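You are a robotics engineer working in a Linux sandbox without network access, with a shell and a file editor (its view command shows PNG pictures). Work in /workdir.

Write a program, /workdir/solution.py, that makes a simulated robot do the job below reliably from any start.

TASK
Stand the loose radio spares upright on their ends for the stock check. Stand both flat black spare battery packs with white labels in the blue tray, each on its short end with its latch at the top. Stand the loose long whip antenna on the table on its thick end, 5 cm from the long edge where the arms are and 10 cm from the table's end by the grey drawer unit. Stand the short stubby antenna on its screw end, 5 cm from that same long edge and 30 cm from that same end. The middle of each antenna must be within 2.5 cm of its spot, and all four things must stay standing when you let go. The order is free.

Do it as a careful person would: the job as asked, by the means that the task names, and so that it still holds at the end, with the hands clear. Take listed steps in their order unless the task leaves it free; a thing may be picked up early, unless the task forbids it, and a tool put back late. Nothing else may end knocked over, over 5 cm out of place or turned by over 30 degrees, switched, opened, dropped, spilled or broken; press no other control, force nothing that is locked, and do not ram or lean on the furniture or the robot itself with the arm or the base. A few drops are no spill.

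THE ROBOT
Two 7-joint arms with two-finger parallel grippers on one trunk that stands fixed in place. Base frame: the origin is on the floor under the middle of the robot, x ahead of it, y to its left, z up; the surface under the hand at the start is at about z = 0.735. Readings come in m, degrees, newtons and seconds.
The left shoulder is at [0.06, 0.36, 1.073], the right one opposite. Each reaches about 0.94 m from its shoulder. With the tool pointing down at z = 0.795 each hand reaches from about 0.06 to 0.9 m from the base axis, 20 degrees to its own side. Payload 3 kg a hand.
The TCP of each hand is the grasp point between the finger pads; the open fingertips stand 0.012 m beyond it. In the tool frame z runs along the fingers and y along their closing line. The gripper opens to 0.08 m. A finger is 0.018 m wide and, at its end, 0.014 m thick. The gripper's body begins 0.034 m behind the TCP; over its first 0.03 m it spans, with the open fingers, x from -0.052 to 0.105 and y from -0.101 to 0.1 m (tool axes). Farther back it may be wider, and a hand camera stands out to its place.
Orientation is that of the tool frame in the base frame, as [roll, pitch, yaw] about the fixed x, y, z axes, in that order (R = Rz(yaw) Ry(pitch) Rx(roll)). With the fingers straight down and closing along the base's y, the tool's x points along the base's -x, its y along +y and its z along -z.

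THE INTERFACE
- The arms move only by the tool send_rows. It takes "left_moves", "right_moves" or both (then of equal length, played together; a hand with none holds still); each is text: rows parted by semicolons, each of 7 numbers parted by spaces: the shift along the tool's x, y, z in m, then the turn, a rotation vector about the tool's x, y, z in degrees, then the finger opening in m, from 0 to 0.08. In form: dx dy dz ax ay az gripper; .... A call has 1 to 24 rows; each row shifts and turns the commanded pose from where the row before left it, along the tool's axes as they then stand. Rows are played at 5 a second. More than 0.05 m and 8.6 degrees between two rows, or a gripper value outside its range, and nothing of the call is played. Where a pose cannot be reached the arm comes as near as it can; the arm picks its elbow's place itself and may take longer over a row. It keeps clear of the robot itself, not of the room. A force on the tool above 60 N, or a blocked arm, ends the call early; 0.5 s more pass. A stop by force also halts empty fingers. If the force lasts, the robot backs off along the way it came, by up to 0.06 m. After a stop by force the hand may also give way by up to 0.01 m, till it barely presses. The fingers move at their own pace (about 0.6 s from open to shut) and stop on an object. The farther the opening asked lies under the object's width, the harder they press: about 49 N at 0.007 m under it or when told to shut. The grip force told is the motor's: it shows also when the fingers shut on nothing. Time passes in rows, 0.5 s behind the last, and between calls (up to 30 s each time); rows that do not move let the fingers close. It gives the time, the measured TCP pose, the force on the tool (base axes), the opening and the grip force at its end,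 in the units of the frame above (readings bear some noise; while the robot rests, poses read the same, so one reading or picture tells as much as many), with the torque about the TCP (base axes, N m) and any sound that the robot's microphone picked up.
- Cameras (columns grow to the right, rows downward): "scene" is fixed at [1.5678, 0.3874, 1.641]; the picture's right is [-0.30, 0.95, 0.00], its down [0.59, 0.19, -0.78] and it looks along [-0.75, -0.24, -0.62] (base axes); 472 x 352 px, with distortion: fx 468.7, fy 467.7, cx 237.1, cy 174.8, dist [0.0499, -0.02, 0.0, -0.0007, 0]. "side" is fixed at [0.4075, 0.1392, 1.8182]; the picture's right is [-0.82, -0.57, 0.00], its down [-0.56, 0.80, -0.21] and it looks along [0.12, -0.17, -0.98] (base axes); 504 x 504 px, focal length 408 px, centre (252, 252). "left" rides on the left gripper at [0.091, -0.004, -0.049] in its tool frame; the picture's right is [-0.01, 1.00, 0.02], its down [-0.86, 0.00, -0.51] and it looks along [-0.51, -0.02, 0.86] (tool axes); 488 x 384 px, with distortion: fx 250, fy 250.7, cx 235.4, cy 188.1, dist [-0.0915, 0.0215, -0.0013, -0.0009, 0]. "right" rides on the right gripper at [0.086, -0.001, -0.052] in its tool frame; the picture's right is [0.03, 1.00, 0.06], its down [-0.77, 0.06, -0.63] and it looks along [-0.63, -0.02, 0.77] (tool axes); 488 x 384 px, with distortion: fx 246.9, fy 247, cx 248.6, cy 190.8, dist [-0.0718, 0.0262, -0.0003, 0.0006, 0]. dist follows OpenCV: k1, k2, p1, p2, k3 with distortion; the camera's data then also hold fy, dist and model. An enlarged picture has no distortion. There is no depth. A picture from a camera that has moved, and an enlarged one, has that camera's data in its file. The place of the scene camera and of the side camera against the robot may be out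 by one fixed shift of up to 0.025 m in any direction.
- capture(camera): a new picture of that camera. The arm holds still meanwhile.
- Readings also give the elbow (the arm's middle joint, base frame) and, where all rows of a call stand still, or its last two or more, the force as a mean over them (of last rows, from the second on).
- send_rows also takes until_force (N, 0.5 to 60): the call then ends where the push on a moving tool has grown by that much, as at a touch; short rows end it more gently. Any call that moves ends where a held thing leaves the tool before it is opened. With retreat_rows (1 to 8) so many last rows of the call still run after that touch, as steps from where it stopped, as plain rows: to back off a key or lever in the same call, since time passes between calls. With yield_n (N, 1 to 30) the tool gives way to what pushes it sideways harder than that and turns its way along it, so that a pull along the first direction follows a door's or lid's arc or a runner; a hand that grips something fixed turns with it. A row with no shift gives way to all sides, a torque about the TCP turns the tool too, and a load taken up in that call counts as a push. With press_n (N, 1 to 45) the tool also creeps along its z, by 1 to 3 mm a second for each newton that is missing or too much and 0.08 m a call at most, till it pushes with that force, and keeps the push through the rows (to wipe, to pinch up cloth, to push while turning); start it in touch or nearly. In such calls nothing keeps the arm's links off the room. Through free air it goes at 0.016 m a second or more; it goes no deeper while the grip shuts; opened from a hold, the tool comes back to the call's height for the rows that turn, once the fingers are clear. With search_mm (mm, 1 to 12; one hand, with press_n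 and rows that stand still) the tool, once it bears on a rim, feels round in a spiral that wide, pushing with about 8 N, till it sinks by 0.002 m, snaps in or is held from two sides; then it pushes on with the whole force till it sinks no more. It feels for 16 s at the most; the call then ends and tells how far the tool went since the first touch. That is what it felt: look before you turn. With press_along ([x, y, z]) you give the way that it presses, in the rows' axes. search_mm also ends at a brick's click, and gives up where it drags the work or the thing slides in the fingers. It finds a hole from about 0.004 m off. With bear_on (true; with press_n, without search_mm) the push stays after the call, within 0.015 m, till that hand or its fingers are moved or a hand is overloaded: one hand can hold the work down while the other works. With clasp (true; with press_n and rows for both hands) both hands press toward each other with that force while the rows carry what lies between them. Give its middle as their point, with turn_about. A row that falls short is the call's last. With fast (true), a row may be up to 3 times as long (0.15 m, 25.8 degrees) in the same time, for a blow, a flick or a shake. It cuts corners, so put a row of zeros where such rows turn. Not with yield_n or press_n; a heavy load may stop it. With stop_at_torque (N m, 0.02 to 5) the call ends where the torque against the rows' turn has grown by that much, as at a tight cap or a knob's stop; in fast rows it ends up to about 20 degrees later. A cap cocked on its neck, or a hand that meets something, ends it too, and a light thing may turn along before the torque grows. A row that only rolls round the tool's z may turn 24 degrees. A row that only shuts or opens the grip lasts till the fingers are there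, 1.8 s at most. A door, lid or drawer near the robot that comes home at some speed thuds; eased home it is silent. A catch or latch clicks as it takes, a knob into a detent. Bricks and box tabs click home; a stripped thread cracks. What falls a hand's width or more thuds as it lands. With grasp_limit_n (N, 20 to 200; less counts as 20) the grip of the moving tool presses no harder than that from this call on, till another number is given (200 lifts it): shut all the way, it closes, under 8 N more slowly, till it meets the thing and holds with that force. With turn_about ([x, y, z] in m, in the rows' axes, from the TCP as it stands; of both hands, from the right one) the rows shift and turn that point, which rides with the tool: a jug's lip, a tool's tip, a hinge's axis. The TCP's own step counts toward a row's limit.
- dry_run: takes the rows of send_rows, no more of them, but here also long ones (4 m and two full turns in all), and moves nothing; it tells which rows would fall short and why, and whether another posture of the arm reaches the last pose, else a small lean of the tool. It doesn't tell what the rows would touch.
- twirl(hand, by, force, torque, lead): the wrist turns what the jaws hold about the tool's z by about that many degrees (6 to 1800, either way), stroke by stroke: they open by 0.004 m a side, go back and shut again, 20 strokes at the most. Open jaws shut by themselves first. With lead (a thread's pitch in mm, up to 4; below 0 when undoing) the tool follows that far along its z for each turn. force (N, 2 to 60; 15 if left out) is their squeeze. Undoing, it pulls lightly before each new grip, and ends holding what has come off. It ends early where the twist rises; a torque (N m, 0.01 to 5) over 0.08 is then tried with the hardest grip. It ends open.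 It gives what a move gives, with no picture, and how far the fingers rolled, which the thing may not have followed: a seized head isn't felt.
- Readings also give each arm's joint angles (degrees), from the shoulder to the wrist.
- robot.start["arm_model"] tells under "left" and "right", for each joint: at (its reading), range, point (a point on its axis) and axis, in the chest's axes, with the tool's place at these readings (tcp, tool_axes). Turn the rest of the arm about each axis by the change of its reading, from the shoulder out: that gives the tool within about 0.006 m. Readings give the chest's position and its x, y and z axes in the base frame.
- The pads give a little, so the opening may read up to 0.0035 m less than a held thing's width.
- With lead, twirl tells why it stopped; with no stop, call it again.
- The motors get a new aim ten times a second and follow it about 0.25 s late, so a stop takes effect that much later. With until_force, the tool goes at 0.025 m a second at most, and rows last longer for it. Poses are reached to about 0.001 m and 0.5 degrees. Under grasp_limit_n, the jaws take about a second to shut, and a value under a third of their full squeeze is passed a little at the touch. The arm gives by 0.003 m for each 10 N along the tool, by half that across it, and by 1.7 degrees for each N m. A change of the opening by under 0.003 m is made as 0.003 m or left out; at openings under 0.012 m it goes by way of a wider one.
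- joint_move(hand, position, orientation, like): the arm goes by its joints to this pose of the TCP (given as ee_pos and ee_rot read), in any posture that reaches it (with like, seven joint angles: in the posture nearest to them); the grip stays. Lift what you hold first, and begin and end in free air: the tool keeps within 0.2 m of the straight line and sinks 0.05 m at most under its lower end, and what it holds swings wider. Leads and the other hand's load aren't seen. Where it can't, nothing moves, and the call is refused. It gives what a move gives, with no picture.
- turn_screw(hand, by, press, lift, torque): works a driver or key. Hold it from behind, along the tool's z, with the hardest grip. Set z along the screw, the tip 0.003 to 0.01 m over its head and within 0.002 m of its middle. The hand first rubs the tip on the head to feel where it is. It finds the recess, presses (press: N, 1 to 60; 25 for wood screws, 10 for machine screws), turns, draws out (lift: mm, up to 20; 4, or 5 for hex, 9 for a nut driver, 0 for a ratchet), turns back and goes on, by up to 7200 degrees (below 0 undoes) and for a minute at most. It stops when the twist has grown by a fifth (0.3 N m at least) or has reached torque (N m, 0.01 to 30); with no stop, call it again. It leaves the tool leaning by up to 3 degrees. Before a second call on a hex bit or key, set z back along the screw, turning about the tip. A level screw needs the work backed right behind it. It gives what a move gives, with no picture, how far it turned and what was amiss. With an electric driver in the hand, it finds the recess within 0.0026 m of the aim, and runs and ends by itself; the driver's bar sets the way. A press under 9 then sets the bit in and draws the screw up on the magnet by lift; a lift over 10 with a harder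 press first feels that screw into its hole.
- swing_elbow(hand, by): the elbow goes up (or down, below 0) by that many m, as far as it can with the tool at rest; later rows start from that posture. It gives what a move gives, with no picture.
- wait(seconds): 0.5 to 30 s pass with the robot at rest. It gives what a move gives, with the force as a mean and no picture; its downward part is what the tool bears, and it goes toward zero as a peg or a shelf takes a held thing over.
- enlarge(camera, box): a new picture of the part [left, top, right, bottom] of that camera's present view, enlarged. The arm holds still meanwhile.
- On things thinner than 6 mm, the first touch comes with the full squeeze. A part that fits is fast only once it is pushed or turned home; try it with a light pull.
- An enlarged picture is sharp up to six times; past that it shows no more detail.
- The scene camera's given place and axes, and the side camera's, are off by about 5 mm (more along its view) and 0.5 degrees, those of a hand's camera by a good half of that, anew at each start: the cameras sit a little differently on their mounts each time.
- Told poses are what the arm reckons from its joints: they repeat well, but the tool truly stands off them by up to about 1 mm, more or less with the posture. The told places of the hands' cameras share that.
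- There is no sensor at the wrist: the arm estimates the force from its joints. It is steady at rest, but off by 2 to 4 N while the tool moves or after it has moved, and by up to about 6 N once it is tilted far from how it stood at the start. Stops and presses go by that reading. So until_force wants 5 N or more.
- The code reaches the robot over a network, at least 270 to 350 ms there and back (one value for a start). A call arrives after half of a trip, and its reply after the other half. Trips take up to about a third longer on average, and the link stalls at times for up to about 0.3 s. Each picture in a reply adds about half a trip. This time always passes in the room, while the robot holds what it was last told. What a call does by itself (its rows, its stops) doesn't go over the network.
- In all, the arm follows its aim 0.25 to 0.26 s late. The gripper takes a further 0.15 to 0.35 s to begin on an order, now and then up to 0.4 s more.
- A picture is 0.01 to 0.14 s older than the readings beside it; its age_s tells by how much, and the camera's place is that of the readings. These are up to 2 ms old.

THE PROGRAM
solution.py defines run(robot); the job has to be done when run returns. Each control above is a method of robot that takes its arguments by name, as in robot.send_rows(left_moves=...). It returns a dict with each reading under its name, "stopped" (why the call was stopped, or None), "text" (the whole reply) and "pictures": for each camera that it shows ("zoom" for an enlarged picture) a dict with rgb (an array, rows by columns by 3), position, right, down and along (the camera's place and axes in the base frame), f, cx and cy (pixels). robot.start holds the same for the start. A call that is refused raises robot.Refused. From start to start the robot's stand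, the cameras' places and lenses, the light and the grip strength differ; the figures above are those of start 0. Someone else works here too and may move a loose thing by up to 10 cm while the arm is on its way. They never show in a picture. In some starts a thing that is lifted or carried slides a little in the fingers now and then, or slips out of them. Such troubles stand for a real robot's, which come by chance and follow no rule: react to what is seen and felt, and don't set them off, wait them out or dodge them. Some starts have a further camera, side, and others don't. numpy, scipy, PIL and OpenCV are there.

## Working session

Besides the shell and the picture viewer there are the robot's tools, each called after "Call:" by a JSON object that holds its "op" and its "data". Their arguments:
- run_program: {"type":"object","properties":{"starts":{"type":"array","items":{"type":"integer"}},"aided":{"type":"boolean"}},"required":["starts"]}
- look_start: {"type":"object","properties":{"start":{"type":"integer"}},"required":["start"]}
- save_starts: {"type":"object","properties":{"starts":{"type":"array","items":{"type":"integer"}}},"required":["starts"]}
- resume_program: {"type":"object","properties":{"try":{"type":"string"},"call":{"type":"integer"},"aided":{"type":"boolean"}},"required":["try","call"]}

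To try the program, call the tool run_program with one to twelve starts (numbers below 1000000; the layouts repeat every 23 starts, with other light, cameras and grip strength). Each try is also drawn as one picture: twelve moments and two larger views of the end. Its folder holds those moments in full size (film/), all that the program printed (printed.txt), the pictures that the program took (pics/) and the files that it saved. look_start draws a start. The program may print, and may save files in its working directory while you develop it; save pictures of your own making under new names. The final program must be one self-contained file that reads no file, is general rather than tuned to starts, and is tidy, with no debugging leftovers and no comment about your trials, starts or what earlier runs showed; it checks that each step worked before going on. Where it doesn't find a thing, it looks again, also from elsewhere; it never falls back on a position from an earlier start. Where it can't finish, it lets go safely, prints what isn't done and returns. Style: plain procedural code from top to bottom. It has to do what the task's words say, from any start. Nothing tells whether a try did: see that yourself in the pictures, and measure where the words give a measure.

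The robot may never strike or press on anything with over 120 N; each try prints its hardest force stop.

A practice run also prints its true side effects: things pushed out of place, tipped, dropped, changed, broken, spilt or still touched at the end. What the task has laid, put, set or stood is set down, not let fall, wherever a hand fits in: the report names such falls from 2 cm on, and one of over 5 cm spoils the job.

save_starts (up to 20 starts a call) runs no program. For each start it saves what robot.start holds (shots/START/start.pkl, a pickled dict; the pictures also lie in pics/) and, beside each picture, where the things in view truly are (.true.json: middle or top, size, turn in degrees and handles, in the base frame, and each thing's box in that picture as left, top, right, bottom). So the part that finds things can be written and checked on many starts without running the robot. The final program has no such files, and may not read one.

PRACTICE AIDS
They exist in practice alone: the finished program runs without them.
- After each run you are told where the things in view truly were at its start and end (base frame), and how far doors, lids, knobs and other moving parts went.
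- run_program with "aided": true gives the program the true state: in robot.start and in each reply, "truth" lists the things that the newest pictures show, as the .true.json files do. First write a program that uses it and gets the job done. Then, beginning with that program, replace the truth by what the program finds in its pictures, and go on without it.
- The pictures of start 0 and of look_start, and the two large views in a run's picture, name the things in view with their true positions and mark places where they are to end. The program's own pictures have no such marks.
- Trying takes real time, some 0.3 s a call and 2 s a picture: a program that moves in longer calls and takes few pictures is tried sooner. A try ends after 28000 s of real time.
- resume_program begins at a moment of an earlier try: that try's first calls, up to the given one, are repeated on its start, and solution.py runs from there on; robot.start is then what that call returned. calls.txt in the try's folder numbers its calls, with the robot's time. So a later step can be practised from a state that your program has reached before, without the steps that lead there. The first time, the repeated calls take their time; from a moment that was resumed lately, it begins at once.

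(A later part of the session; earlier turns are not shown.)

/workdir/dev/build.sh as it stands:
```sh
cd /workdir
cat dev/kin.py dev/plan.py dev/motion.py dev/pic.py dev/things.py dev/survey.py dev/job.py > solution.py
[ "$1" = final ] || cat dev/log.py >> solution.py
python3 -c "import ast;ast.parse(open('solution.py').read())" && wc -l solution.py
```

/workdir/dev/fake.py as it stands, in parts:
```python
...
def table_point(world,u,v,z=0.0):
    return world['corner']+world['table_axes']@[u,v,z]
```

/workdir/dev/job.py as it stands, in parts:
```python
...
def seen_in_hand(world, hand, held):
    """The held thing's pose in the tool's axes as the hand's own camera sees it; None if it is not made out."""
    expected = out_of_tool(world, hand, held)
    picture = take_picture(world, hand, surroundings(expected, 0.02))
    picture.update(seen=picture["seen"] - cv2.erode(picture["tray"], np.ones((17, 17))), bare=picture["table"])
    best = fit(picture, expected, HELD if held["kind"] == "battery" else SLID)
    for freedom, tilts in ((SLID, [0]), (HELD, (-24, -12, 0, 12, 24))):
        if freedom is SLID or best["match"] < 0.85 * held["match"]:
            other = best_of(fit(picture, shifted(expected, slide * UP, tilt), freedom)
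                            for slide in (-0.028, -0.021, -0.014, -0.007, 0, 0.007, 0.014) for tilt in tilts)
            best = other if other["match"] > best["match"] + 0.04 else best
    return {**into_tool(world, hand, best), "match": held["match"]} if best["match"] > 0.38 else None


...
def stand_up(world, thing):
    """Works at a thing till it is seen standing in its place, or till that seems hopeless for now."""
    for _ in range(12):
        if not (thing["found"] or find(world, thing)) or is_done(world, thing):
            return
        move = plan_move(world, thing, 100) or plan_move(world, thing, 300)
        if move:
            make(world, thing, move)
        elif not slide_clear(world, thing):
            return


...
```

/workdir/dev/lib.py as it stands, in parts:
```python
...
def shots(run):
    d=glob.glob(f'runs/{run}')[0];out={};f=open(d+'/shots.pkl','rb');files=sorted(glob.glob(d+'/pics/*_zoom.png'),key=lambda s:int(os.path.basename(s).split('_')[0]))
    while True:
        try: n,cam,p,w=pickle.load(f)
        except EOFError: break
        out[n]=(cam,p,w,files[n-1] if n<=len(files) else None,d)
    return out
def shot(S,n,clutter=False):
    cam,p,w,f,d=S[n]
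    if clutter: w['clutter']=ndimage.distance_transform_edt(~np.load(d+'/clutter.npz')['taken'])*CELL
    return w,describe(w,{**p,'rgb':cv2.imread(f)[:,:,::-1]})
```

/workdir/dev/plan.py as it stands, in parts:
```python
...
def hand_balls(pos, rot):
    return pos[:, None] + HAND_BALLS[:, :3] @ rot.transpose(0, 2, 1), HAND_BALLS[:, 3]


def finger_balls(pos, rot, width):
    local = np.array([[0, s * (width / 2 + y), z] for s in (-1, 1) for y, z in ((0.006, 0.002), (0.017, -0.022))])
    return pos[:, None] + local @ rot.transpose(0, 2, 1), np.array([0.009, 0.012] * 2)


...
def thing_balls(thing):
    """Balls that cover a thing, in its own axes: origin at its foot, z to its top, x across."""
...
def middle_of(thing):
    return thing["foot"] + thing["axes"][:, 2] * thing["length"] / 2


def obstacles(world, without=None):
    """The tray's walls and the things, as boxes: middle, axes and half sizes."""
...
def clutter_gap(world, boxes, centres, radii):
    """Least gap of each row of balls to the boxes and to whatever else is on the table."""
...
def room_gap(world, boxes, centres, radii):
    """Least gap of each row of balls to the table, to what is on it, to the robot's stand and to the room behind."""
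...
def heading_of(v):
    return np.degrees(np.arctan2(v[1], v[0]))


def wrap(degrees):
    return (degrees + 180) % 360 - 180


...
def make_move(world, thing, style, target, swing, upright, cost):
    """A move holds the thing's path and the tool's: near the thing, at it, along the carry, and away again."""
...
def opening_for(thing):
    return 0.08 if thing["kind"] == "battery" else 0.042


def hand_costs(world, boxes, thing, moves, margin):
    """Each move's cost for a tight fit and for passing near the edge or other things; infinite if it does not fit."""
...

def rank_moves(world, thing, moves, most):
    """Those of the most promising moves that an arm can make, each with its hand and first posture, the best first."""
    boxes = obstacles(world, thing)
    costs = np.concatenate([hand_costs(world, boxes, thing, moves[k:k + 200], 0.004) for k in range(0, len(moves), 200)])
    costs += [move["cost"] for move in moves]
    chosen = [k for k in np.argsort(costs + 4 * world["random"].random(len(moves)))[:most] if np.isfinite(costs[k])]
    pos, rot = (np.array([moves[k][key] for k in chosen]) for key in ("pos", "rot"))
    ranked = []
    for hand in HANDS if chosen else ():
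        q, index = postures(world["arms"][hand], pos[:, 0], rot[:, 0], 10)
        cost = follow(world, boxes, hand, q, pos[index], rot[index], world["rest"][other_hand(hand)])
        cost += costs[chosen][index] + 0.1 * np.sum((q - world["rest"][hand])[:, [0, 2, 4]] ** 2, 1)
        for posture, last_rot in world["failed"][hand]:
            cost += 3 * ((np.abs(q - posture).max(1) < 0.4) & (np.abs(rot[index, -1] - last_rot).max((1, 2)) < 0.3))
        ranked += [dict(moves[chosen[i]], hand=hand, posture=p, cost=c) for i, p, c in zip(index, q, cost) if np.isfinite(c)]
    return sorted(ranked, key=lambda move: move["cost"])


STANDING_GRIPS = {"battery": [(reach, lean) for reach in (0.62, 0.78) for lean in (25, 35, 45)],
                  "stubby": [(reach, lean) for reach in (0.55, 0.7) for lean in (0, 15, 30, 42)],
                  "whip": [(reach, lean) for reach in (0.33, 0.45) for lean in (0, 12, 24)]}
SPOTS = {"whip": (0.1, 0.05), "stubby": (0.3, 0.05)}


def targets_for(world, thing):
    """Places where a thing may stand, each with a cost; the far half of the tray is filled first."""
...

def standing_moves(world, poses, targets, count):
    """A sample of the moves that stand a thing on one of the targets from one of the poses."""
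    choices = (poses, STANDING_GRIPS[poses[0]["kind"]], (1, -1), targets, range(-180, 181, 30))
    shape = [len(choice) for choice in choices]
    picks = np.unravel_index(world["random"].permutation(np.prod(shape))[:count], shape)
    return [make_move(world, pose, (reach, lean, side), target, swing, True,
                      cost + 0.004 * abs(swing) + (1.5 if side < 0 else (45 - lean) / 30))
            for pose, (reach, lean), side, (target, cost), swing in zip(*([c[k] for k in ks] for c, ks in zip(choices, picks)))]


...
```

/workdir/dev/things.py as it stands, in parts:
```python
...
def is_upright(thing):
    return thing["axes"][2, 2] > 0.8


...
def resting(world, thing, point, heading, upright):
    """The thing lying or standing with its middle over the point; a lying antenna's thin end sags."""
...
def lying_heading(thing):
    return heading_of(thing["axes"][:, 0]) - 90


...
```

```bash
cd /workdir && cat dev/survey.py dev/log.py dev/brief.py dev/t_np.py dev/lib.py dev/pics.py; ls runs
```

```text
# ---------------------------------------------------------------- surveying the table

WORK_DEPTH, LOW_THINGS = 0.48, 0.14


def grid_cells():
    return np.stack(np.meshgrid(*[np.arange(a, b, CELL, dtype=np.float32) for a, b in zip(GRID_LOW, GRID_HIGH)], indexing="ij"), -1)


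def map_clutter(world, pictures):
    """Maps the free room over the front of the table: low down, only what a camera has looked through."""
    cells, tray = grid_cells(), world["tray"]
    along, inward, above = np.moveaxis(cells, 3, 0)
    front = (inward < WORK_DEPTH) & (along < (tray["middle"] - world["corner"]) @ world["table_axes"][:, 0] + 0.22)
    free = (along < 0.012) | (inward < 0.012) | (above > 0.43) | front & (above > LOW_THINGS)
    points = world["corner"] + cells[front & ~free] @ world["table_axes"].T
    clear = np.zeros(len(points), bool)
    for picture in pictures:
        pixels = project(picture, points)
        inside = in_picture(picture, pixels)
        column, row = np.round(pixels[inside]).astype(int).T
        clear[inside] |= cv2.erode(picture["table"], np.ones((3, 3)))[row, column] > 0.5
    for middle, axes, half in [(tray["middle"], tray["axes"], [*tray["half"], RIM])] + obstacles(world) if pictures else []:
        clear |= np.all(np.abs((points - middle) @ axes) < np.add(half, 0.005), 1)
    free[front & ~free] = clear
    taken = ndimage.binary_opening(~np.logical_or.accumulate(free, 2), np.ones((3, 3, 1)))
    world["clutter"] = ndimage.distance_transform_edt(~taken) * CELL


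def place_table(world, height):
    """Finds the table and the tray roughly with a fixed camera, moving the hands aside if need be."""
    for _ in range(3):
        for camera in sorted(set(world["robot"].start["pictures"]) - set(HANDS)):
            picture = take_picture(world, camera)
            world["tray"] = find_tray([picture], height)
            corner = world["tray"] and find_corner(picture, height, world["tray"])
            if corner:
                world["corner"], world["table_axes"] = corner
                map_clutter(world, [])
                return True
        for hand, side in zip(HANDS, (1, -1)):
            shift_tool(world, hand, np.array([0, 0.1 * side, 0.1]), 0.08, until_force=15)
    return False


def measure_table(world):
    """Touches a bare spot for the table's height, and finds its corner with a hand's camera."""
    hand = look_at(world, table_point(world, 0.16, 0.13), 0.36, 0)
    if not hand:
        return False
    picture = take_picture(world, hand)
    map_clutter(world, [picture])
    grid = level_grid(table_point(world, 0.2, 0.1), 0.15, 0.004)
    room = ndimage.distance_transform_edt(np.pad(from_above(picture, "table", grid) > 0.5, 1))[1:-1, 1:-1] * 0.004
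    rot = np.array([[pointing_down(heading_of(world["table_axes"][:, 1]) + by)] * 3 for by in (0, 180, 30, -30, 150, -150)])
    pos = np.tile(grid.reshape(-1, 3)[room.argmax()] + np.outer([0.1, 0.06, 0.02], UP), (len(rot), 1, 1))
    hand = room.max() > 0.06 and reach_for(world, pos, rot, np.array([0, 0, 1, 1, 1, 1]) * 0.3)
    if not hand:
        return False
    shift_tool(world, hand, -0.17 * UP, 0.03, 0.003, until_force=7)
    shift_tool(world, hand, 0.003 * UP, 0.03)
    touched = touch_down(world, hand, 0.012, 0.03)
    height = tool_pose(world, hand)[0][2] - 0.012
    shift_tool(world, hand, 0.1 * UP, 0.08)
    corner = touched and find_corner(picture, height, world["tray"])
    if not corner or not place_table(world, height):
        return False
    world["corner"], world["table_axes"] = corner
    map_clutter(world, [picture])
    return True


def check_tray(world):
    hand = look_at(world, world["tray"]["middle"] + 0.03 * world["table_axes"][:, 1], 0.4, 0)
    pictures = [take_picture(world, hand)] if hand else []
    world["tray"] = find_tray(pictures, world["corner"][2]) or world["tray"]
    return pictures


def survey(world):
    """Looks along the table for the tray, the things and the room between them."""
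    outward = heading_of(-world["table_axes"][:, 1]) + np.arange(-40, 41, 20)
    views = []
    for along, inward, *how in ((0.15, 0.17, 0), (0.42, 0.2, 0), (0.45, 0.24, 25, outward)):
        hand = look_at(world, table_point(world, along, inward), 0.36, *how)
        if hand:
            views.append((table_point(world, along, inward), take_picture(world, hand)))
    views += [(world["tray"]["middle"], picture) for picture in check_tray(world)]
    for thing in reversed(world["things"]):
        for point, picture in views:
            if not thing["found"]:
                best = pick_out(world, picture, thing, point, 0.24)
                thing.update({**best, "found": True} if best["match"] > 0.68 else {})
    map_clutter(world, [picture for _, picture in views])


import pickle, time, traceback
np.set_printoptions(suppress=True, precision=3, linewidth=200)
DEPTH = [0]
W = [None]
def note(*a):
    open('log.txt', 'a').write(f"{W[0]['now']['t'] if W[0] else 0:6.1f} " + '  ' * DEPTH[0] + ' '.join(map(str, a)) + '\n')
def uvz(p): return ((np.array(p) - W[0]['corner']) @ W[0]['table_axes']).round(3)
def show(x):
    if isinstance(x, dict) and 'style' in x:
        return f"<{x.get('hand')} {x['style']} sw{x['swing']:.0f} up{int(x['upright'])} c{x['cost']:.1f} to{uvz(x['target'])}>"
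    if isinstance(x, dict) and 'kind' in x:
        if 'foot' not in x: return x['kind']
        if np.linalg.norm(x['foot']) < 0.3:
            return f"(held grip{(-x['foot'] @ x['axes']).round(4)} lean{np.degrees(np.arctan2(-x['axes'][2, 2], -x['axes'][2, 1])):.1f} yaw{np.degrees(x['axes'][1, 2]):.1f})"
        return f"({x['kind']} {uvz(middle_of(x))} h{wrap(heading_of(W[0]['table_axes'][:, 0]) - lying_heading(x)):.0f} t{np.degrees(np.arccos(min(1, x['axes'][2, 2]))):.1f} f{x['face']} m{x.get('match', 0):.2f} {'' if x['found'] else 'LOST'})"
    if isinstance(x, (bool, np.bool_, str, type(None), int, float)): return str(x)[:6]
    return '.'
def traced(name, enter):
    f = globals()[name]
    def g(world, *a, **k):
        W[0] = world
        if enter: note(name, *map(show, a))
        DEPTH[0] += enter
        r = f(world, *a, **k)
        DEPTH[0] -= enter
        note('=' + name, *([] if enter else map(show, a)), '->', show(r))
        return r
    globals()[name] = g
for n in ('make', 'find', 'survey', 'stand_plumb', 'lay_back', 'measure_table', 'grasp', 'let_go', 'slide_clear'):
    if n in globals(): traced(n, 1)
for n in ('look_for', 'plan_move', 'approach', 'still_there', 'seen_in_hand', 'seen_from_side', 'touch_down', 'look_at', 'give_up'): traced(n, 0)
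_command, _take, _go, _run, _map = command, take_picture, go_to_posture, run, map_clutter
def command(world, control, **a):
    r = _command(world, control, **a)
    h = a.get('hand') or ('left' if 'left_moves' in a else 'right')
    if r['stopped'] or np.linalg.norm(r[h + '_force']) > 9:
        note('.stop', h, uvz(r[h + '_ee_pos']) if 'corner' in world else '', r[h + '_force'], 'w', r[h + '_width'], a.get('until_force'), str(r['stopped']).replace('the force on the tool changed by as much as was asked', 'touch')[10:130])
    return r
def go_to_posture(world, hand, goal):
    r = _go(world, hand, goal)
    if not r: note('NO ROUTE', hand, world['now'][hand + '_joint angles'], np.degrees(goal).round())
    return r
def state(world): return {k: ({a: b for a, b in v.items() if a not in ('pictures', 'truth')} if k == 'now' else v) for k, v in world.items() if k not in ('robot', 'clutter')}
N = [0]
def take_picture(world, camera, around=None):
    W[0] = world
    p = _take(world, camera, around)
    N[0] += 1
    with open('shots.pkl', 'ab') as f:
        pickle.dump((N[0], camera, {k: v for k, v in p.items() if k in ('position', 'right', 'down', 'along', 'f', 'cx', 'cy')}, state(world)), f)
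    note('.pic', N[0], camera, 'x%.1f' % (p['f'] / world['robot'].start['pictures'][camera]['f']))
    return p
def map_clutter(world, pictures):
    _map(world, pictures)
    np.savez_compressed('clutter.npz', taken=world['clutter'] == 0)
    note('corner', world['corner'].round(4), round(heading_of(world['table_axes'][:, 0]), 1), 'tray', uvz(world['tray']['middle']), world['tray']['half'])
def run(robot):
    try:
        _run(robot)
    except Exception:
        note(traceback.format_exc())
        raise
    note('END', *map(show, W[0]['things']))
import sys,re,glob
for pat in sys.argv[1:]:
  for d in sorted(glob.glob('runs/'+pat)):
    out=[];pic=0
    for l in open(d+'/log.txt'):
        t,s=l[:6].strip(),l[6:].strip()
        if s.startswith('.pic'): pic=s.split()[1];cam=s.split()[2]
        elif s.startswith('make'):
            m=re.search(r'\((\w)\w+ \[\s*(\S+)\s+(\S+).*?h(\S+) t(\d+)\S* f(\S+).*<(\w)\w+ \((.*?)\) sw(\S+) up(\d) c(\S+)',s)
            out.append(f"\n  #{pic} {m[1]}{'' if m[6]=='1' else '-'}@{float(m[2]):.2f},{float(m[3]):.2f},{m[4]}{'' if m[5] in('90','91') else ' t'+m[5]} {m[7].upper()}{m[8].replace(', ','/')} {'UP' if m[10]=='1' else 'lay'} c{m[11]}")
        elif s.startswith('=plan_move') and s.endswith('None'): out.append('NOPLAN')
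        elif s.startswith('=approach') and s.endswith('None'): out.append('replan')
        elif s.startswith('=give_up'): out.append('GIVEUP')
        elif s.startswith('=still_there') and s.endswith('False'): out.append(f'moved#{pic}')
        elif s.startswith('=grasp -> False'): out.append('nograsp')
        elif s.startswith('=look_for') and s.endswith('False'): out.append(f'unseen#{pic}')
        elif s.startswith('=seen_in_hand') and s.endswith('None'): out.append(f'blind#{pic}')
        elif s.startswith('=seen_from_side') and s.endswith('None'): out.append(f'NOSIDE#{pic}')
        elif s.startswith('=seen_'):
            a,b=[[float(x) for x in re.findall(r'-?\d+\.\d*',h)] for h in s.split('->')]
            if 'side' in s and cam!='scene': out.append('obs')
            if abs(a[2]-b[2])>0.004 or abs(a[3]-b[3])>1.2 or abs(a[4]-b[4])>1.2: out.append(f"{'side' if 'side' in s else 'own'}({1000*(b[2]-a[2]):.0f},{b[3]-a[3]:.1f},{b[4]-a[4]:.1f})")
        elif s.startswith('=touch_down') and s.endswith('False'): out.append('NOTOUCH')
        elif s.startswith('lay_back'): out.append('LAYBACK')
        elif s.startswith('slide_clear'): out.append('NUDGE')
        elif s.startswith('NO ROUTE'): out.append('NOROUTE')
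        elif s.startswith('=look_at') and s.endswith('None'): out.append('NOVIEW')
        elif s.startswith('=find') and s.endswith('False'): out.append('NOTFOUND')
        elif s.startswith('survey'): out.append('survey')
        elif s.startswith('=measure_table -> F'): out.append('NOTABLE')
        elif s.startswith('.stop'):
            f=[float(x) for x in re.findall(r'\[(-?[\d.]+), (-?[\d.]+), (-?[\d.]+)\]',s)[0]];F=sum(x*x for x in f)**.5
            if 'left the tool' in s: out.append('SLIP')
            elif 'touch' not in s and 'row' in s or 'block' in s: out.append(f'STOP[{t} {s[-60:]}]')
            elif re.search(r' (8|10|15) +\S* ?row',s): out.append(f'bump@{t}')
            if F>12: out.append(f'F{F:.0f}@{t}')
        elif s.startswith('END'): out.append(f'\n  END t{t} '+' '.join(f'{m[0]}({float(m[1]):.3f},{float(m[2]):.3f},t{m[3]}{m[4]})' for m in re.findall(r'\((\w)\w+ \[\s*(\S+)\s+(\S+).*? t(\d+).*? m\S+ (\w*)\)',s)))
        elif 'Error' in s: out.append(l.strip())
    print(d[5:],' '.join(out))
exec(open('dev/lib.py').read())
for run,n,k in (('011*t18',40,2),('011*t12',13,2),('011*t0',8,0)):
    S=shots(run);w,p=shot(S,n,True);th=w['things'][k]
    for _ in range(3):
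        t0=time.time();m=plan_move(w,th,100);print(run,m and (m['hand'],m['style'],round(m['swing']),m['upright'],round(float(m['cost']),2),(m['target']-w['corner'])@w['table_axes']),'%.1fs'%(time.time()-t0))
        if not m or m['upright']: break
        th.update(foot=m['foot'][-1],axes=m['axes'][-1])
import sys,pickle,json,glob,time,types,os
for f in ('kin','plan','motion','pic','things','survey','job','fake'):
    if os.path.exists(f'dev/{f}.py'): exec(compile(open(f'dev/{f}.py').read(),f'dev/{f}.py','exec'))
np.set_printoptions(suppress=True,precision=3,linewidth=220)
def load(i):
    st=pickle.load(open(f'shots/{i}/start.pkl','rb'))
    truth=sum([json.load(open(f))['things'] for f in glob.glob(f'shots/{i}/pics/*.true.json')],[])
    w=fake_world(st,truth);w['robot']=types.SimpleNamespace(start=st)
    for t in w['things']: t.update(face=1,found=True)
    w.update(random=np.random.default_rng(0),failed={h:[] for h in HANDS})
    return w
def undist(p):
    if 'dist' not in p or not np.any(p['dist']): return p
    K=np.array([[p['f'],0,p['cx']],[0,p.get('fy',p['f']),p['cy']],[0,0,1]])
    return {**p,'rgb':cv2.undistort(p['rgb'],K,np.array(p['dist'])),'dist':np.zeros(5)}
def draw(p,things,sc=1,text=''):
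    im=cv2.resize(np.ascontiguousarray(p['rgb'][:,:,::-1]),None,fx=sc,fy=sc,interpolation=cv2.INTER_CUBIC)
    for t in things:
        pts,n=outline(t,np.array(p['position']));px=np.linalg.norm(middle_of(t)-p['position'])/p['f']
        o,c,v=edge_offsets(p,pts,n,max(0.0015,3*px))
        for q,cc,vv in zip(project(p,pts),c,v):
            cv2.circle(im,tuple(((q+0.5)*sc*16-8).astype(int).tolist()),20,(0,255,0) if cc else (255,0,255) if vv else (255,255,0),-1,cv2.LINE_AA,4)
    cv2.putText(im,text,(3,16),0,0.55,(255,255,255),2);return im
def sheet(ims,n,out='dev/t.png',sc=1):
    H=max(i.shape[0] for i in ims);W=max(i.shape[1] for i in ims)
    o=np.zeros((H*((len(ims)+n-1)//n),W*min(n,len(ims)),3),np.uint8)
    for k,im in enumerate(ims): o[k//n*H:k//n*H+im.shape[0],k%n*W:k%n*W+im.shape[1]]=im
    cv2.imwrite(out,cv2.resize(o,None,fx=sc,fy=sc,interpolation=cv2.INTER_AREA))
def shots(run):
    d=glob.glob(f'runs/{run}')[0];out={};f=open(d+'/shots.pkl','rb');files=sorted(glob.glob(d+'/pics/*_zoom.png'),key=lambda s:int(os.path.basename(s).split('_')[0]))
    while True:
        try: n,cam,p,w=pickle.load(f)
        except EOFError: break
        out[n]=(cam,p,w,files[n-1] if n<=len(files) else None,d)
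    return out
def shot(S,n,clutter=False):
    cam,p,w,f,d=S[n]
    if clutter: w['clutter']=ndimage.distance_transform_edt(~np.load(d+'/clutter.npz')['taken'])*CELL
    return w,describe(w,{**p,'rgb':cv2.imread(f)[:,:,::-1]})
exec(open('dev/lib.py').read())
ims=[]
for a in sys.argv[1:]:
    if not a.isdigit(): S=shots(a);continue
    w,p=shot(S,int(a));im=draw(p,[t for t in w['things'] if t['found'] and os.environ.get('D')],1,a)
    if os.environ.get('B'): im[p['bare']>0.5]=(0,255,0)
    ims.append(im)
sheet(ims,int(os.environ.get('N',4)),sc=float(os.environ.get('SC',0.7)))
003_start0
004_start0
005_start0
006_start21
007_start0
008_start0
008_start1
008_start12
008_start2
009_start0
009_start1
009_start22
010_start1
011_start0
011_start12
011_start18
011_start2
011_start22
```

```bash
cd /workdir && sed -i 's/if best\["match"\] > 0.38 else None/if best["match"] > max(0.38, 0.7 * held["match"]) else None/' dev/job.py && cat > dev/t_np2.py <<'E'
exec(open('dev/lib.py').read())
for run,n,k in (('011*t0',8,0),('011*t12',13,2)):
    S=shots(run);w,p=shot(S,n,True);th=w['things'][k]
    print([(t['kind'],((middle_of(t)-w['corner'])@w['table_axes']),t['found']) for t in w['things']])
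    tg=targets_for(w,th);t0=time.time()
    mv=standing_moves(w,[th],tg,2500);print(len(mv),time.time()-t0)
    hc=np.concatenate([hand_costs(w,obstacles(w,th),th,mv[k:k+200],0.004) for k in range(0,len(mv),200)]);print(np.isfinite(hc).sum(),time.time()-t0)
    tot=hc+[m['cost'] for m in mv]
    for i in np.argsort(tot)[:8]: print('  ',mv[i]['style'],mv[i]['swing'],round(mv[i]['cost'],2),round(hc[i],2))
    for most in (100,1000):
        t0=time.time();r=rank_moves(w,th,mv,most);print(most,len(r),time.time()-t0)
        for m in r[:30:6]: print('   ',m['hand'],m['style'],m['swing'],round(m['cost'],2),(m['target']-w['corner'])@w['table_axes'])
E
python3 dev/t_np2.py
```

```text
[('battery', array([0.434, 0.23 , 0.007]), True), ('battery', array([0.534, 0.22 , 0.007]), True), ('stubby', array([0.326, 0.222, 0.007]), True), ('whip', array([0.157, 0.198, 0.006]), True)]
2340 0.2456040382385254
0 1.137333631515503
   (0.62, 25, -1) -180 2.32 inf
   (0.78, 45, -1) -90 4.7 inf
   (0.62, 35, -1) 90 1.96 inf
   (0.62, 35, -1) 0 1.82 inf
   (0.62, 25, 1) 150 1.79 inf
   (0.78, 25, 1) 0 3.32 inf
   (0.62, 45, -1) -150 2.42 inf
   (0.62, 35, 1) 60 2.53 inf
100 0 0.8968873023986816
1000 0 0.888451337814331
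[('battery', array([0.425, 0.178, 0.035]), True), ('battery', array([0.418, 0.221, 0.007]), True), ('stubby', array([0.309, 0.209, 0.007]), True), ('whip', array([0.146, 0.186, 0.006]), True)]
208 0.025554656982421875
0 0.08639073371887207
   (0.7, 30, -1) 120 1.98 inf
   (0.55, 30, -1) -60 1.74 inf
   (0.7, 15, 1) 150 1.6 inf
   (0.55, 42, -1) 120 1.98 inf
   (0.55, 30, -1) -30 1.62 inf
   (0.55, 15, -1) -180 2.22 inf
   (0.7, 42, 1) -60 0.34 inf
   (0.7, 0, 1) -90 1.86 inf
100 0 0.06015801429748535
1000 0 0.06004476547241211
```

```bash
cd /workdir && cat > dev/t_np2.py <<'E'
exec(open('dev/lib.py').read())
def why(world,thing,moves):
    boxes=obstacles(world,thing)
    pos, rot, foot, axes = (np.array([move[key] for move in moves]) for key in ("pos", "rot", "foot", "axes"))
    ends, count = [0, 1, -3, -2], len(moves)
    body = room_gap(world, boxes, *hand_balls(pos.reshape(-1, 3), rot.reshape(-1, 3, 3))).reshape(count, -1)
    fingers = finger_balls(pos[:, ends].reshape(-1, 3), rot[:, ends].reshape(-1, 3, 3), opening_for(thing))
    f2 = clutter_gap(world, [], *fingers).reshape(count, -1)
    fingers = clutter_gap(world, boxes, *fingers).reshape(count, -1)
    carried = foot[:, 4:, None] + thing_balls(thing) @ axes[:, 4:].transpose(0, 1, 3, 2)
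    c=clutter_gap(world, boxes, carried.reshape(count, -1, 3), 0.006)
    for i,m in enumerate(moves): print(m['style'],m['swing'],'body',body[i].min().round(4),body[i].argmin(),'fing',fingers[i],f2[i],'carr',c[i].round(4))
if __name__=='__main__':
  for run,n,k in (('011*t0',8,0),('011*t0',8,1),('011*t12',13,2)):
    S=shots(run);w,p=shot(S,n,True);th=w['things'][k]
    tg=targets_for(w,th)
    mv=sorted(standing_moves(w,[th],tg,2500),key=lambda m:m['cost'])
    why(w,th,mv[:4])
E
python3 dev/t_np2.py; python3 dev/brief.py '011*'
```

```text
(0.78, 45, 1) 0 body -0.054 1 fing [0.032 0.009 0.043 0.07 ] [0.032 0.01  0.107 0.107] carr 0.0161
(0.62, 45, 1) 0 body -0.0448 1 fing [0.04  0.009 0.036 0.06 ] [0.04  0.021 0.107 0.107] carr 0.0161
(0.62, 45, 1) 0 body -0.0448 1 fing [0.04  0.009 0.013 0.055] [0.04  0.021 0.073 0.073] carr 0.016
(0.78, 45, 1) 0 body -0.054 1 fing [0.032 0.009 0.024 0.066] [0.032 0.01  0.073 0.073] carr 0.016
(0.78, 45, 1) 0 body -0.035 1 fing [0.031 0.009 0.043 0.07 ] [0.031 0.016 0.107 0.107] carr 0.016
(0.62, 45, 1) 0 body -0.0306 1 fing [0.041 0.009 0.036 0.059] [0.041 0.028 0.107 0.107] carr 0.016
(0.62, 45, 1) 0 body -0.0306 1 fing [0.041 0.009 0.013 0.055] [0.041 0.028 0.073 0.073] carr 0.016
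(0.78, 45, 1) 0 body -0.035 1 fing [0.031 0.009 0.024 0.066] [0.031 0.016 0.073 0.073] carr 0.016
(0.7, 42, 1) 0 body -0.024 1 fing [0.056 0.023 0.115 0.163] [0.056 0.023 0.225 0.276] carr 0.0499
(0.55, 42, 1) 0 body -0.024 1 fing [0.065 0.025 0.113 0.158] [0.065 0.036 0.223 0.273] carr 0.0499
(0.55, 42, 1) -30 body -0.024 1 fing [0.065 0.025 0.099 0.132] [0.065 0.036 0.209 0.254] carr 0.0311
(0.55, 42, 1) 30 body -0.024 1 fing [0.065 0.025 0.119 0.168] [0.065 0.036 0.21  0.257] carr 0.0581
011_start0 survey 
  #7 b@0.43,0.23,90 L0.45/-15/1 lay c0.7 
  #13 b@0.22,0.11,101 L0.78/25/1 UP c1.5 SLIP 
  #20 b@0.22,0.11,96 L0.78/25/1 UP c1.5 blind#26 
  #27 b@0.53,0.22,90 L0.3/0/1 lay c1.2 
  #31 b@0.22,0.11,-20 L0.78/45/1 UP c2.2 SLIP 
  #38 b@0.53,0.10,-6 L0.45/0/-1 lay c0.1 
  #42 b@0.22,0.11,-19 L0.78/45/1 UP c2.2 SLIP 
  #49 b@0.22,0.12,-25 L0.78/45/1 UP c2.3 
  #56 s@0.33,0.22,90 R0.3/0/1 lay c0.6 SLIP 
  #60 s@0.43,0.16,69 R0.55/30/1 UP c1.6 side(-1,-1.4,0.0) 
  #68 w@0.16,0.20,0 L0.45/0/-1 UP c2.1 own(7,0.0,0.1) 
  END t600.1 b(0.788,0.064,t0) b(0.667,0.079,t0) s(0.301,0.048,t0) w(0.100,0.050,t0)
011_start12 survey 
  #7 b@0.51,0.21,90 L0.45/0/1 lay c1.4 SLIP NOPLAN NOPLAN NOPLAN NOPLAN 
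  #13 s@0.31,0.21,90 L0.45/0/1 lay c2.2 SLIP 
  #17 s@0.34,0.14,160 R0.7/15/-1 UP c5.1 blind#22 blind#23 obs unseen#27 
  #28 w@0.15,0.19,1 L0.45/0/-1 UP c2.6 SLIP 
  #35 w@0.16,0.18,0 L0.45/0/-1 UP c2.6 obs survey NOPLAN NOPLAN NOPLAN NOPLAN survey NOPLAN NOPLAN NOPLAN NOPLAN survey NOPLAN NOPLAN NOPLAN NOPLAN 
  END t622.3 b(0.467,0.189,t90) b(0.414,0.225,t90) s(0.301,0.049,t0) w(0.101,0.051,t0)
011_start18 survey 
  #7 b@0.53,0.22,90 L0.45/15/1 lay c2.0 
  #15 b@0.50,0.10,115 L0.62/35/1 UP c1.5 own(3,-3.8,-0.4) blind#22 
  #23 b@0.43,0.23,90 L0.3/0/1 lay c2.7 SLIP 
  #29 b@0.42,0.23,88 L0.45/0/1 lay c2.3 
  #33 b@0.43,0.16,115 L0.78/35/1 UP c2.4 NOPLAN NOPLAN 
  #40 w@0.15,0.20,1 L0.45/0/-1 UP c2.3 own(-7,-0.1,0.2) obs NOROUTE unseen#54 unseen#57 survey NOPLAN NOPLAN unseen#69 unseen#72 survey NOPLAN NOPLAN survey NOPLAN NOPLAN unseen#92 
  END t610.8 b(0.822,0.075,t0) b(0.666,0.066,t0) s(0.323,0.219,t91) w(0.102,0.051,t0)
011_start2 survey 
  #7 b@0.54,0.22,90 L0.3/0/1 lay c0.6 replan NOPLAN NOPLAN 
  #10 b@0.43,0.23,90 L0.45/-15/1 lay c0.8 
  #16 b@0.35,0.10,100 L0.78/25/1 UP c1.5 own(1,3.6,0.2) own(7,-1.9,0.7) NOTOUCH blind#23 NOTOUCH blind#24 NOTOUCH blind#25 GIVEUP LAYBACK 
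  #26 b@0.35,0.10,101 L0.62/25/1 UP c1.7 blind#32 
  #35 b@0.71,0.18,-156 t0 L0.78/45/-1 UP c2.1 replan 
  #38 b@0.78,0.10,108 L0.3/-30/-1 lay c3.7 
  #42 b@0.35,0.10,101 L0.62/25/1 UP c1.7 blind#50 
  #53 b@0.71,0.18,-157 t0 L0.78/45/-1 UP c2.1 replan 
  #56 b@0.78,0.10,106 L0.3/-30/-1 lay c3.5 
  #60 b@0.43,0.16,101 L0.62/25/1 UP c1.8 blind#68 
  #71 b@0.81,0.18,1 t0 L0.78/45/-1 UP c3.8 replan 
  #74 s@0.33,0.22,90 L0.45/0/1 lay c0.4 SLIP 
  #78 s@0.34,0.12,135 L0.55/42/1 UP c2.2 
  #86 w@0.16,0.20,0 L0.45/0/-1 UP c2.1 SLIP 
  #91 w@0.17,0.19,1 L0.45/12/-1 UP c2.1 own(-10,0.0,0.2) obs survey NOPLAN NOPLAN survey NOPLAN NOPLAN survey NOPLAN NOPLAN 
  END t984.1 b(0.566,0.121,t90) b(0.797,0.054,t0) s(0.307,0.050,t0) w(0.103,0.052,t0)
011_start22 survey 
  #7 b@0.55,0.23,90 L0.45/0/1 lay c0.2 
  #11 b@0.22,0.11,105 L0.62/25/1 UP c3.0 SLIP 
  #18 b@0.35,0.11,107 L0.62/25/1 UP c3.0 blind#24 
  #27 b@0.45,0.23,90 L0.45/0/1 lay c0.2 SLIP GIVEUP LAYBACK unseen#33 unseen#36 unseen#38 unseen#41 
  #43 b@0.24,0.12,-5 L0.62/35/1 UP c2.0 blind#49 
  #50 s@0.34,0.23,90 L0.45/0/1 lay c0.5 
  #54 s@0.50,0.10,106 L0.7/30/1 UP c1.2 SLIP 
  #61 s@0.46,0.10,108 L0.55/30/1 UP c1.4 own(2,8.1,0.1) side(-1,-7.3,0.0) 
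  #69 w@0.16,0.20,0 L0.45/0/-1 UP c2.2 SLIP 
  #74 w@0.17,0.20,5 L0.33/12/-1 UP c2.3 own(-9,0.0,-0.1) own(7,0.0,-0.1) obs unseen#90 unseen#92 
  END t599.5 b(0.809,0.065,t0) b(0.689,0.063,t0) s(0.302,0.049,t0) w(0.099,0.050,t0)
```

```bash
cd /workdir && python3 - <<'E'
import re
s=open('dev/plan.py').read()
a=s.index('def rank_moves'); b=s.index('STANDING_GRIPS =')
new='''def promising(world, costs, count, effort):
    """Indices of so many cheap choices; the greater the effort, the more of them and the more varied."""
    order = np.argsort(costs + 2 * effort * world["random"].random(len(costs)))
    return [k for k in order[:count * effort] if np.isfinite(costs[k])]


'''
body=s[a:b].replace('def rank_moves(world, thing, moves, most):','def rank_moves(world, thing, moves, count, effort):').replace('''[k for k in np.argsort(costs + 4 * world["random"].random(len(moves)))[:most] if np.isfinite(costs[k])]''','promising(world, costs, count, effort)')
s=s[:a]+new+body+s[b:]
a=s.index('def standing_moves')
s=s[:a]+'''def standing_moves(world, poses, targets, effort):
    """A sample of the moves that stand a thing on one of the targets from one of the poses."""
    ways = [((reach, lean, side), target, swing, True, cost + 0.004 * abs(swing) + (1.5 if side < 0 else (45 - lean) / 30))
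            for reach, lean in STANDING_GRIPS[poses[0]["kind"]] for side in (1, -1)
            for target, cost in targets for swing in range(-180, 181, 30)]
    costs = np.tile([way[-1] / 2 for way in ways], len(poses))
    return [make_move(world, poses[k // len(ways)], *ways[k % len(ways)]) for k in promising(world, costs, 2500, effort)]


def laying_moves(world, thing, laid):
    swing = wrap(lying_heading(laid) - lying_heading(thing))
    return [make_move(world, thing, (reach, lean, side), laid["foot"], swing, False, abs(lean) / 30 + 3 * abs(reach - 0.45))
            for reach in (0.3, 0.45, 0.6) for lean in (0, -15, -30, 15, 30) for side in (1, -1)]


def plan_move(world, thing):
    """The move that stands a thing up, or else one that lays it where that is easier; None if there is neither."""
    targets, poses, places = targets_for(world, thing), [thing], []
    if is_upright(thing):
        poses = [resting(world, {**thing, "face": thing["face"] * (-1 if by else 1)}, middle_of(thing), lying_heading(thing) + by, True)
                 for by in range(0, 360, 180 if thing["kind"] == "battery" else 45)]
    else:
        places = [resting(world, thing, table_point(world, *place), heading, False)
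                  for place in LAYING_PLACES for heading in range(0, 360, 30)]
    best, least = None, np.inf
    for effort in (1, 3):
        for move in rank_moves(world, thing, standing_moves(world, poses, targets, effort), 100, effort)[:1]:
            if move["cost"] < least:
                best, least = move, move["cost"]
        tried = []
        for later in rank_moves(world, thing, standing_moves(world, places, targets, effort), 200, effort) if places and least > 3 else ():
            if later["cost"] + 2 > least or len(tried) > 10 * effort:
                break
            if not any(np.allclose(later["foot"][0], foot) for foot in tried):
                tried.append(later["foot"][0])
                for first in rank_moves(world, thing, laying_moves(world, thing, later["thing"]), 12, effort)[:1]:
                    if 2 + max(first["cost"], later["cost"]) < least:
                        best, least = first, 2 + max(first["cost"], later["cost"])
        if least < 5.5:
            break
    return best
'''
s=s.replace('''SPOTS = {"whip": (0.1, 0.05), "stubby": (0.3, 0.05)}
''','''SPOTS = {"whip": (0.1, 0.05), "stubby": (0.3, 0.05)}
LAYING_PLACES = ((0.14, 0.16), (0.22, 0.11), (0.35, 0.1), (0.43, 0.16), (0.5, 0.1))
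''')
open('dev/plan.py','w').write(s)
s=open('dev/job.py').read()
s=s.replace('plan_move(world, thing, 100) or plan_move(world, thing, 300)','plan_move(world, thing)')
open('dev/job.py','w').write(s)
E
sed -i 's/plan_move(w,th,100)/plan_move(w,th)/' dev/t_np.py; python3 dev/t_np.py; cat dev/t_plan.py dev/fake.py
```

```text
011*t18 ('right', (0.45, -30, -1), -114, False, 2.73, array([0.262, 0.13 , 0.008])) 6.8s
011*t18 ('right', (0.7, 15, -1), -90, True, 5.32, array([0.3 , 0.05, 0.  ])) 2.0s
011*t12 None 6.8s
011*t0 ('left', (0.45, -15, 1), -71, False, 2.27, array([0.254, 0.098, 0.007])) 3.2s
011*t0 ('left', (0.62, 35, 1), 60, True, 1.79, array([0.788, 0.061, 0.003])) 1.6s
import sys,pickle,json,glob,time
for f in ('kin','plan','fake'): exec(open(f'dev/{f}.py').read())
np.set_printoptions(suppress=True,precision=2,linewidth=200)
for i in map(int,sys.argv[1:]):
    st=pickle.load(open(f'shots/{i}/start.pkl','rb'))
    truth=sum([json.load(open(f))['things'] for f in glob.glob(f'shots/{i}/pics/*.true.json')],[])
    w=fake_world(st,truth);print(i,np.degrees(w['rest']['left']))
    for th in list(w['things']):
        t0=time.time();field=obstacles(w,th)
        tg={'whip':[(table_point(w,0.1,0.05),0)],'stubby':[(table_point(w,0.3,0.05),0)],'battery':[(w['tray']['middle']+w['tray']['axes']@[a,0,0.003],0) for a in (-0.06,0.04)]}[th['kind']]
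        mv=standing_moves(w,th,tg,range(-180,180,30))
        rk=rank_moves(w,field,th,mv)
        print(' ',th['kind'],len(mv),len(rk),'%.1fs'%(time.time()-t0))
        seen=set()
        for m in rk:
            k=(m['hand'],m['style'][2])
            if k in seen: continue
            seen.add(k);print('     ',m['hand'],m['style'],m['swing'],'%.2f'%m['cost'],np.degrees(m['posture']).round(),'camera x in thing',m['grip'][1][2,0].round(1))
        w['things']=[t for t in w['things'] if t is not th]

def fake_world(start, truth):
    T=[t for t in truth if t['name']=='long table front strip'][0]
    s=T['size'][0]/1.28;u=level(T['yaw']+180);v=level(T['yaw']+90)
    world={'now':start,'arms':{h:read_arm(start,h) for h in HANDS}}
    world['rest']={h:rest_posture(world['arms'][h]) for h in HANDS}
    c=world['corner']=np.array(T['top'])-u*0.67*s-v*0.135*s
    world['table_axes']=np.stack([u,v,UP],1)
    U,V,Z=np.meshgrid(*[np.arange(a,b,CELL) for a,b in zip(GRID_LOW,GRID_HIGH)],indexing='ij')
    U,V=U/s,V/s
    world['free']=~(((U>0.24)&(U<0.95)&(V>0.285)&(V<0.47)&(Z<np.minimum(0.10,0.035+(V-0.285)*0.7)))|((V>0.58)&(U>0))|((U>1.0)&(V>0.2)))
    world['clutter']=ndimage.distance_transform_edt(world['free'])*CELL;world['scene_error']=np.zeros(6)
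    world['tray']={'middle':c+s*(0.74*u+0.09*v),'axes':np.stack([u,-v,UP],1),'half':np.array([0.14,0.085])*s}
    world['things']=[]
    for kind,pu,pv,d,L,W,H in (('battery',0.53,0.222,v,0.074,0.059,0.015),('battery',0.43,0.233,v,0.074,0.059,0.015),('stubby',0.32,0.224,v,0.097,0.016,0.016),('whip',0.151,0.199,u,0.221,0.016,0.016)):
        m=c+s*(pu*u+pv*v)+UP*H/2
        near=[np.array(t['centre']) for t in truth if 'centre' in t and np.linalg.norm(t['centre']-m)<0.015]
        if near: m[:2]=near[0][:2]
        world['things'].append({'kind':kind,'foot':m-d*L*s/2,'axes':lying_axes(heading_of(d)),'length':L*s,'width':W*s,'thickness':H*s})
    return world
def table_point(world,u,v,z=0.0):
    return world['corner']+world['table_axes']@[u,v,z]
```

```bash
cd /workdir && cat > dev/t_np3.py <<'E'
__name__='x'
exec(open('dev/t_np2.py').read())
S=shots('011*t12');w,p=shot(S,13,True);th=w['things'][2]
for t in w['things']: print(t['kind'],t['axes'][2],(middle_of(t)-w['corner'])@w['table_axes'])
tg=targets_for(w,th)
places=[resting(w, th, table_point(w, *place), heading, False) for place in LAYING_PLACES for heading in range(0, 360, 30)]
for e in (1,3,6):
    t0=time.time();r=rank_moves(w,th,standing_moves(w,places,tg,e),200,e);print(e,len(r),time.time()-t0)
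    for m in r[:40:5]: print('   ',m['hand'],m['style'],m['swing'],round(m['cost'],2),(middle_of(m['thing'])-w['corner'])@w['table_axes'],round(lying_heading(m['thing'])),[(f['hand'],round(f['cost'],1)) for f in rank_moves(w,th,laying_moves(w,th,m['thing']),12,e)[:1]])
print(w['corner'],heading_of(w['table_axes'][:,0]),table_point(w,0.3,0.05))
E
python3 dev/t_np3.py
```

```text
battery [-0.     1.     0.009] [0.425 0.178 0.035]
battery [-0.  1. -0.] [0.418 0.221 0.007]
stubby [-0.002  1.    -0.018] [0.309 0.209 0.007]
whip [ 0.     1.    -0.018] [0.146 0.186 0.006]
1 56 1.5100698471069336
    right (0.7, 15, -1) 0 3.7 [0.22  0.11  0.007] 30 []
    right (0.7, 15, -1) -60 4.37 [0.22  0.11  0.007] 90 []
    right (0.7, 15, -1) -60 4.63 [0.22  0.11  0.007] 90 []
    right (0.7, 42, 1) -90 4.98 [0.14  0.16  0.007] -180 []
    right (0.7, 15, -1) -60 5.18 [0.35  0.1   0.007] -150 []
    right (0.55, 15, -1) -60 5.36 [0.35  0.1   0.007] -150 []
    right (0.7, 42, 1) -30 5.45 [0.22  0.11  0.007] -150 []
    right (0.7, 42, 1) -30 5.91 [0.14  0.16  0.007] -150 []
3 145 4.272996664047241
    right (0.7, 15, -1) 0 3.7 [0.22  0.11  0.007] 30 []
    right (0.7, 15, -1) 30 3.82 [0.22  0.11  0.007] 0 []
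    right (0.7, 15, -1) 120 4.13 [0.35  0.1   0.007] -90 []
    right (0.7, 15, -1) -60 4.37 [0.22  0.11  0.007] 90 []
    right (0.7, 42, 1) -30 4.42 [0.14  0.16  0.007] -210 []
    right (0.7, 42, 1) 0 4.57 [0.14  0.16  0.007] -180 []
    right (0.7, 42, 1) 0 4.66 [0.14  0.16  0.007] -180 []
    right (0.7, 15, -1) 180 4.72 [0.35  0.1   0.007] -150 []
6 217 7.429302453994751
    right (0.7, 15, -1) 0 3.7 [0.22  0.11  0.007] 30 []
    right (0.7, 15, -1) 30 3.82 [0.22  0.11  0.007] 0 []
    right (0.7, 15, -1) 60 3.91 [0.22  0.11  0.007] -30 []
    right (0.7, 15, -1) -30 3.99 [0.22  0.11  0.007] 60 []
    right (0.7, 15, -1) 120 4.14 [0.22  0.11  0.007] -90 []
    right (0.7, 15, -1) -60 4.37 [0.22  0.11  0.007] 90 []
    right (0.7, 42, 1) -30 4.42 [0.14  0.16  0.007] -210 []
    right (0.7, 42, 1) 0 4.57 [0.14  0.16  0.007] -180 []
[ 0.232 -0.021  0.712] 83.38789432637499 [0.317 0.271 0.712]
```

```bash
cd /workdir && sh dev/build.sh && python3 -c "import ast;ast.parse(open('solution.py').read())"
```

```text
1359 solution.py
```

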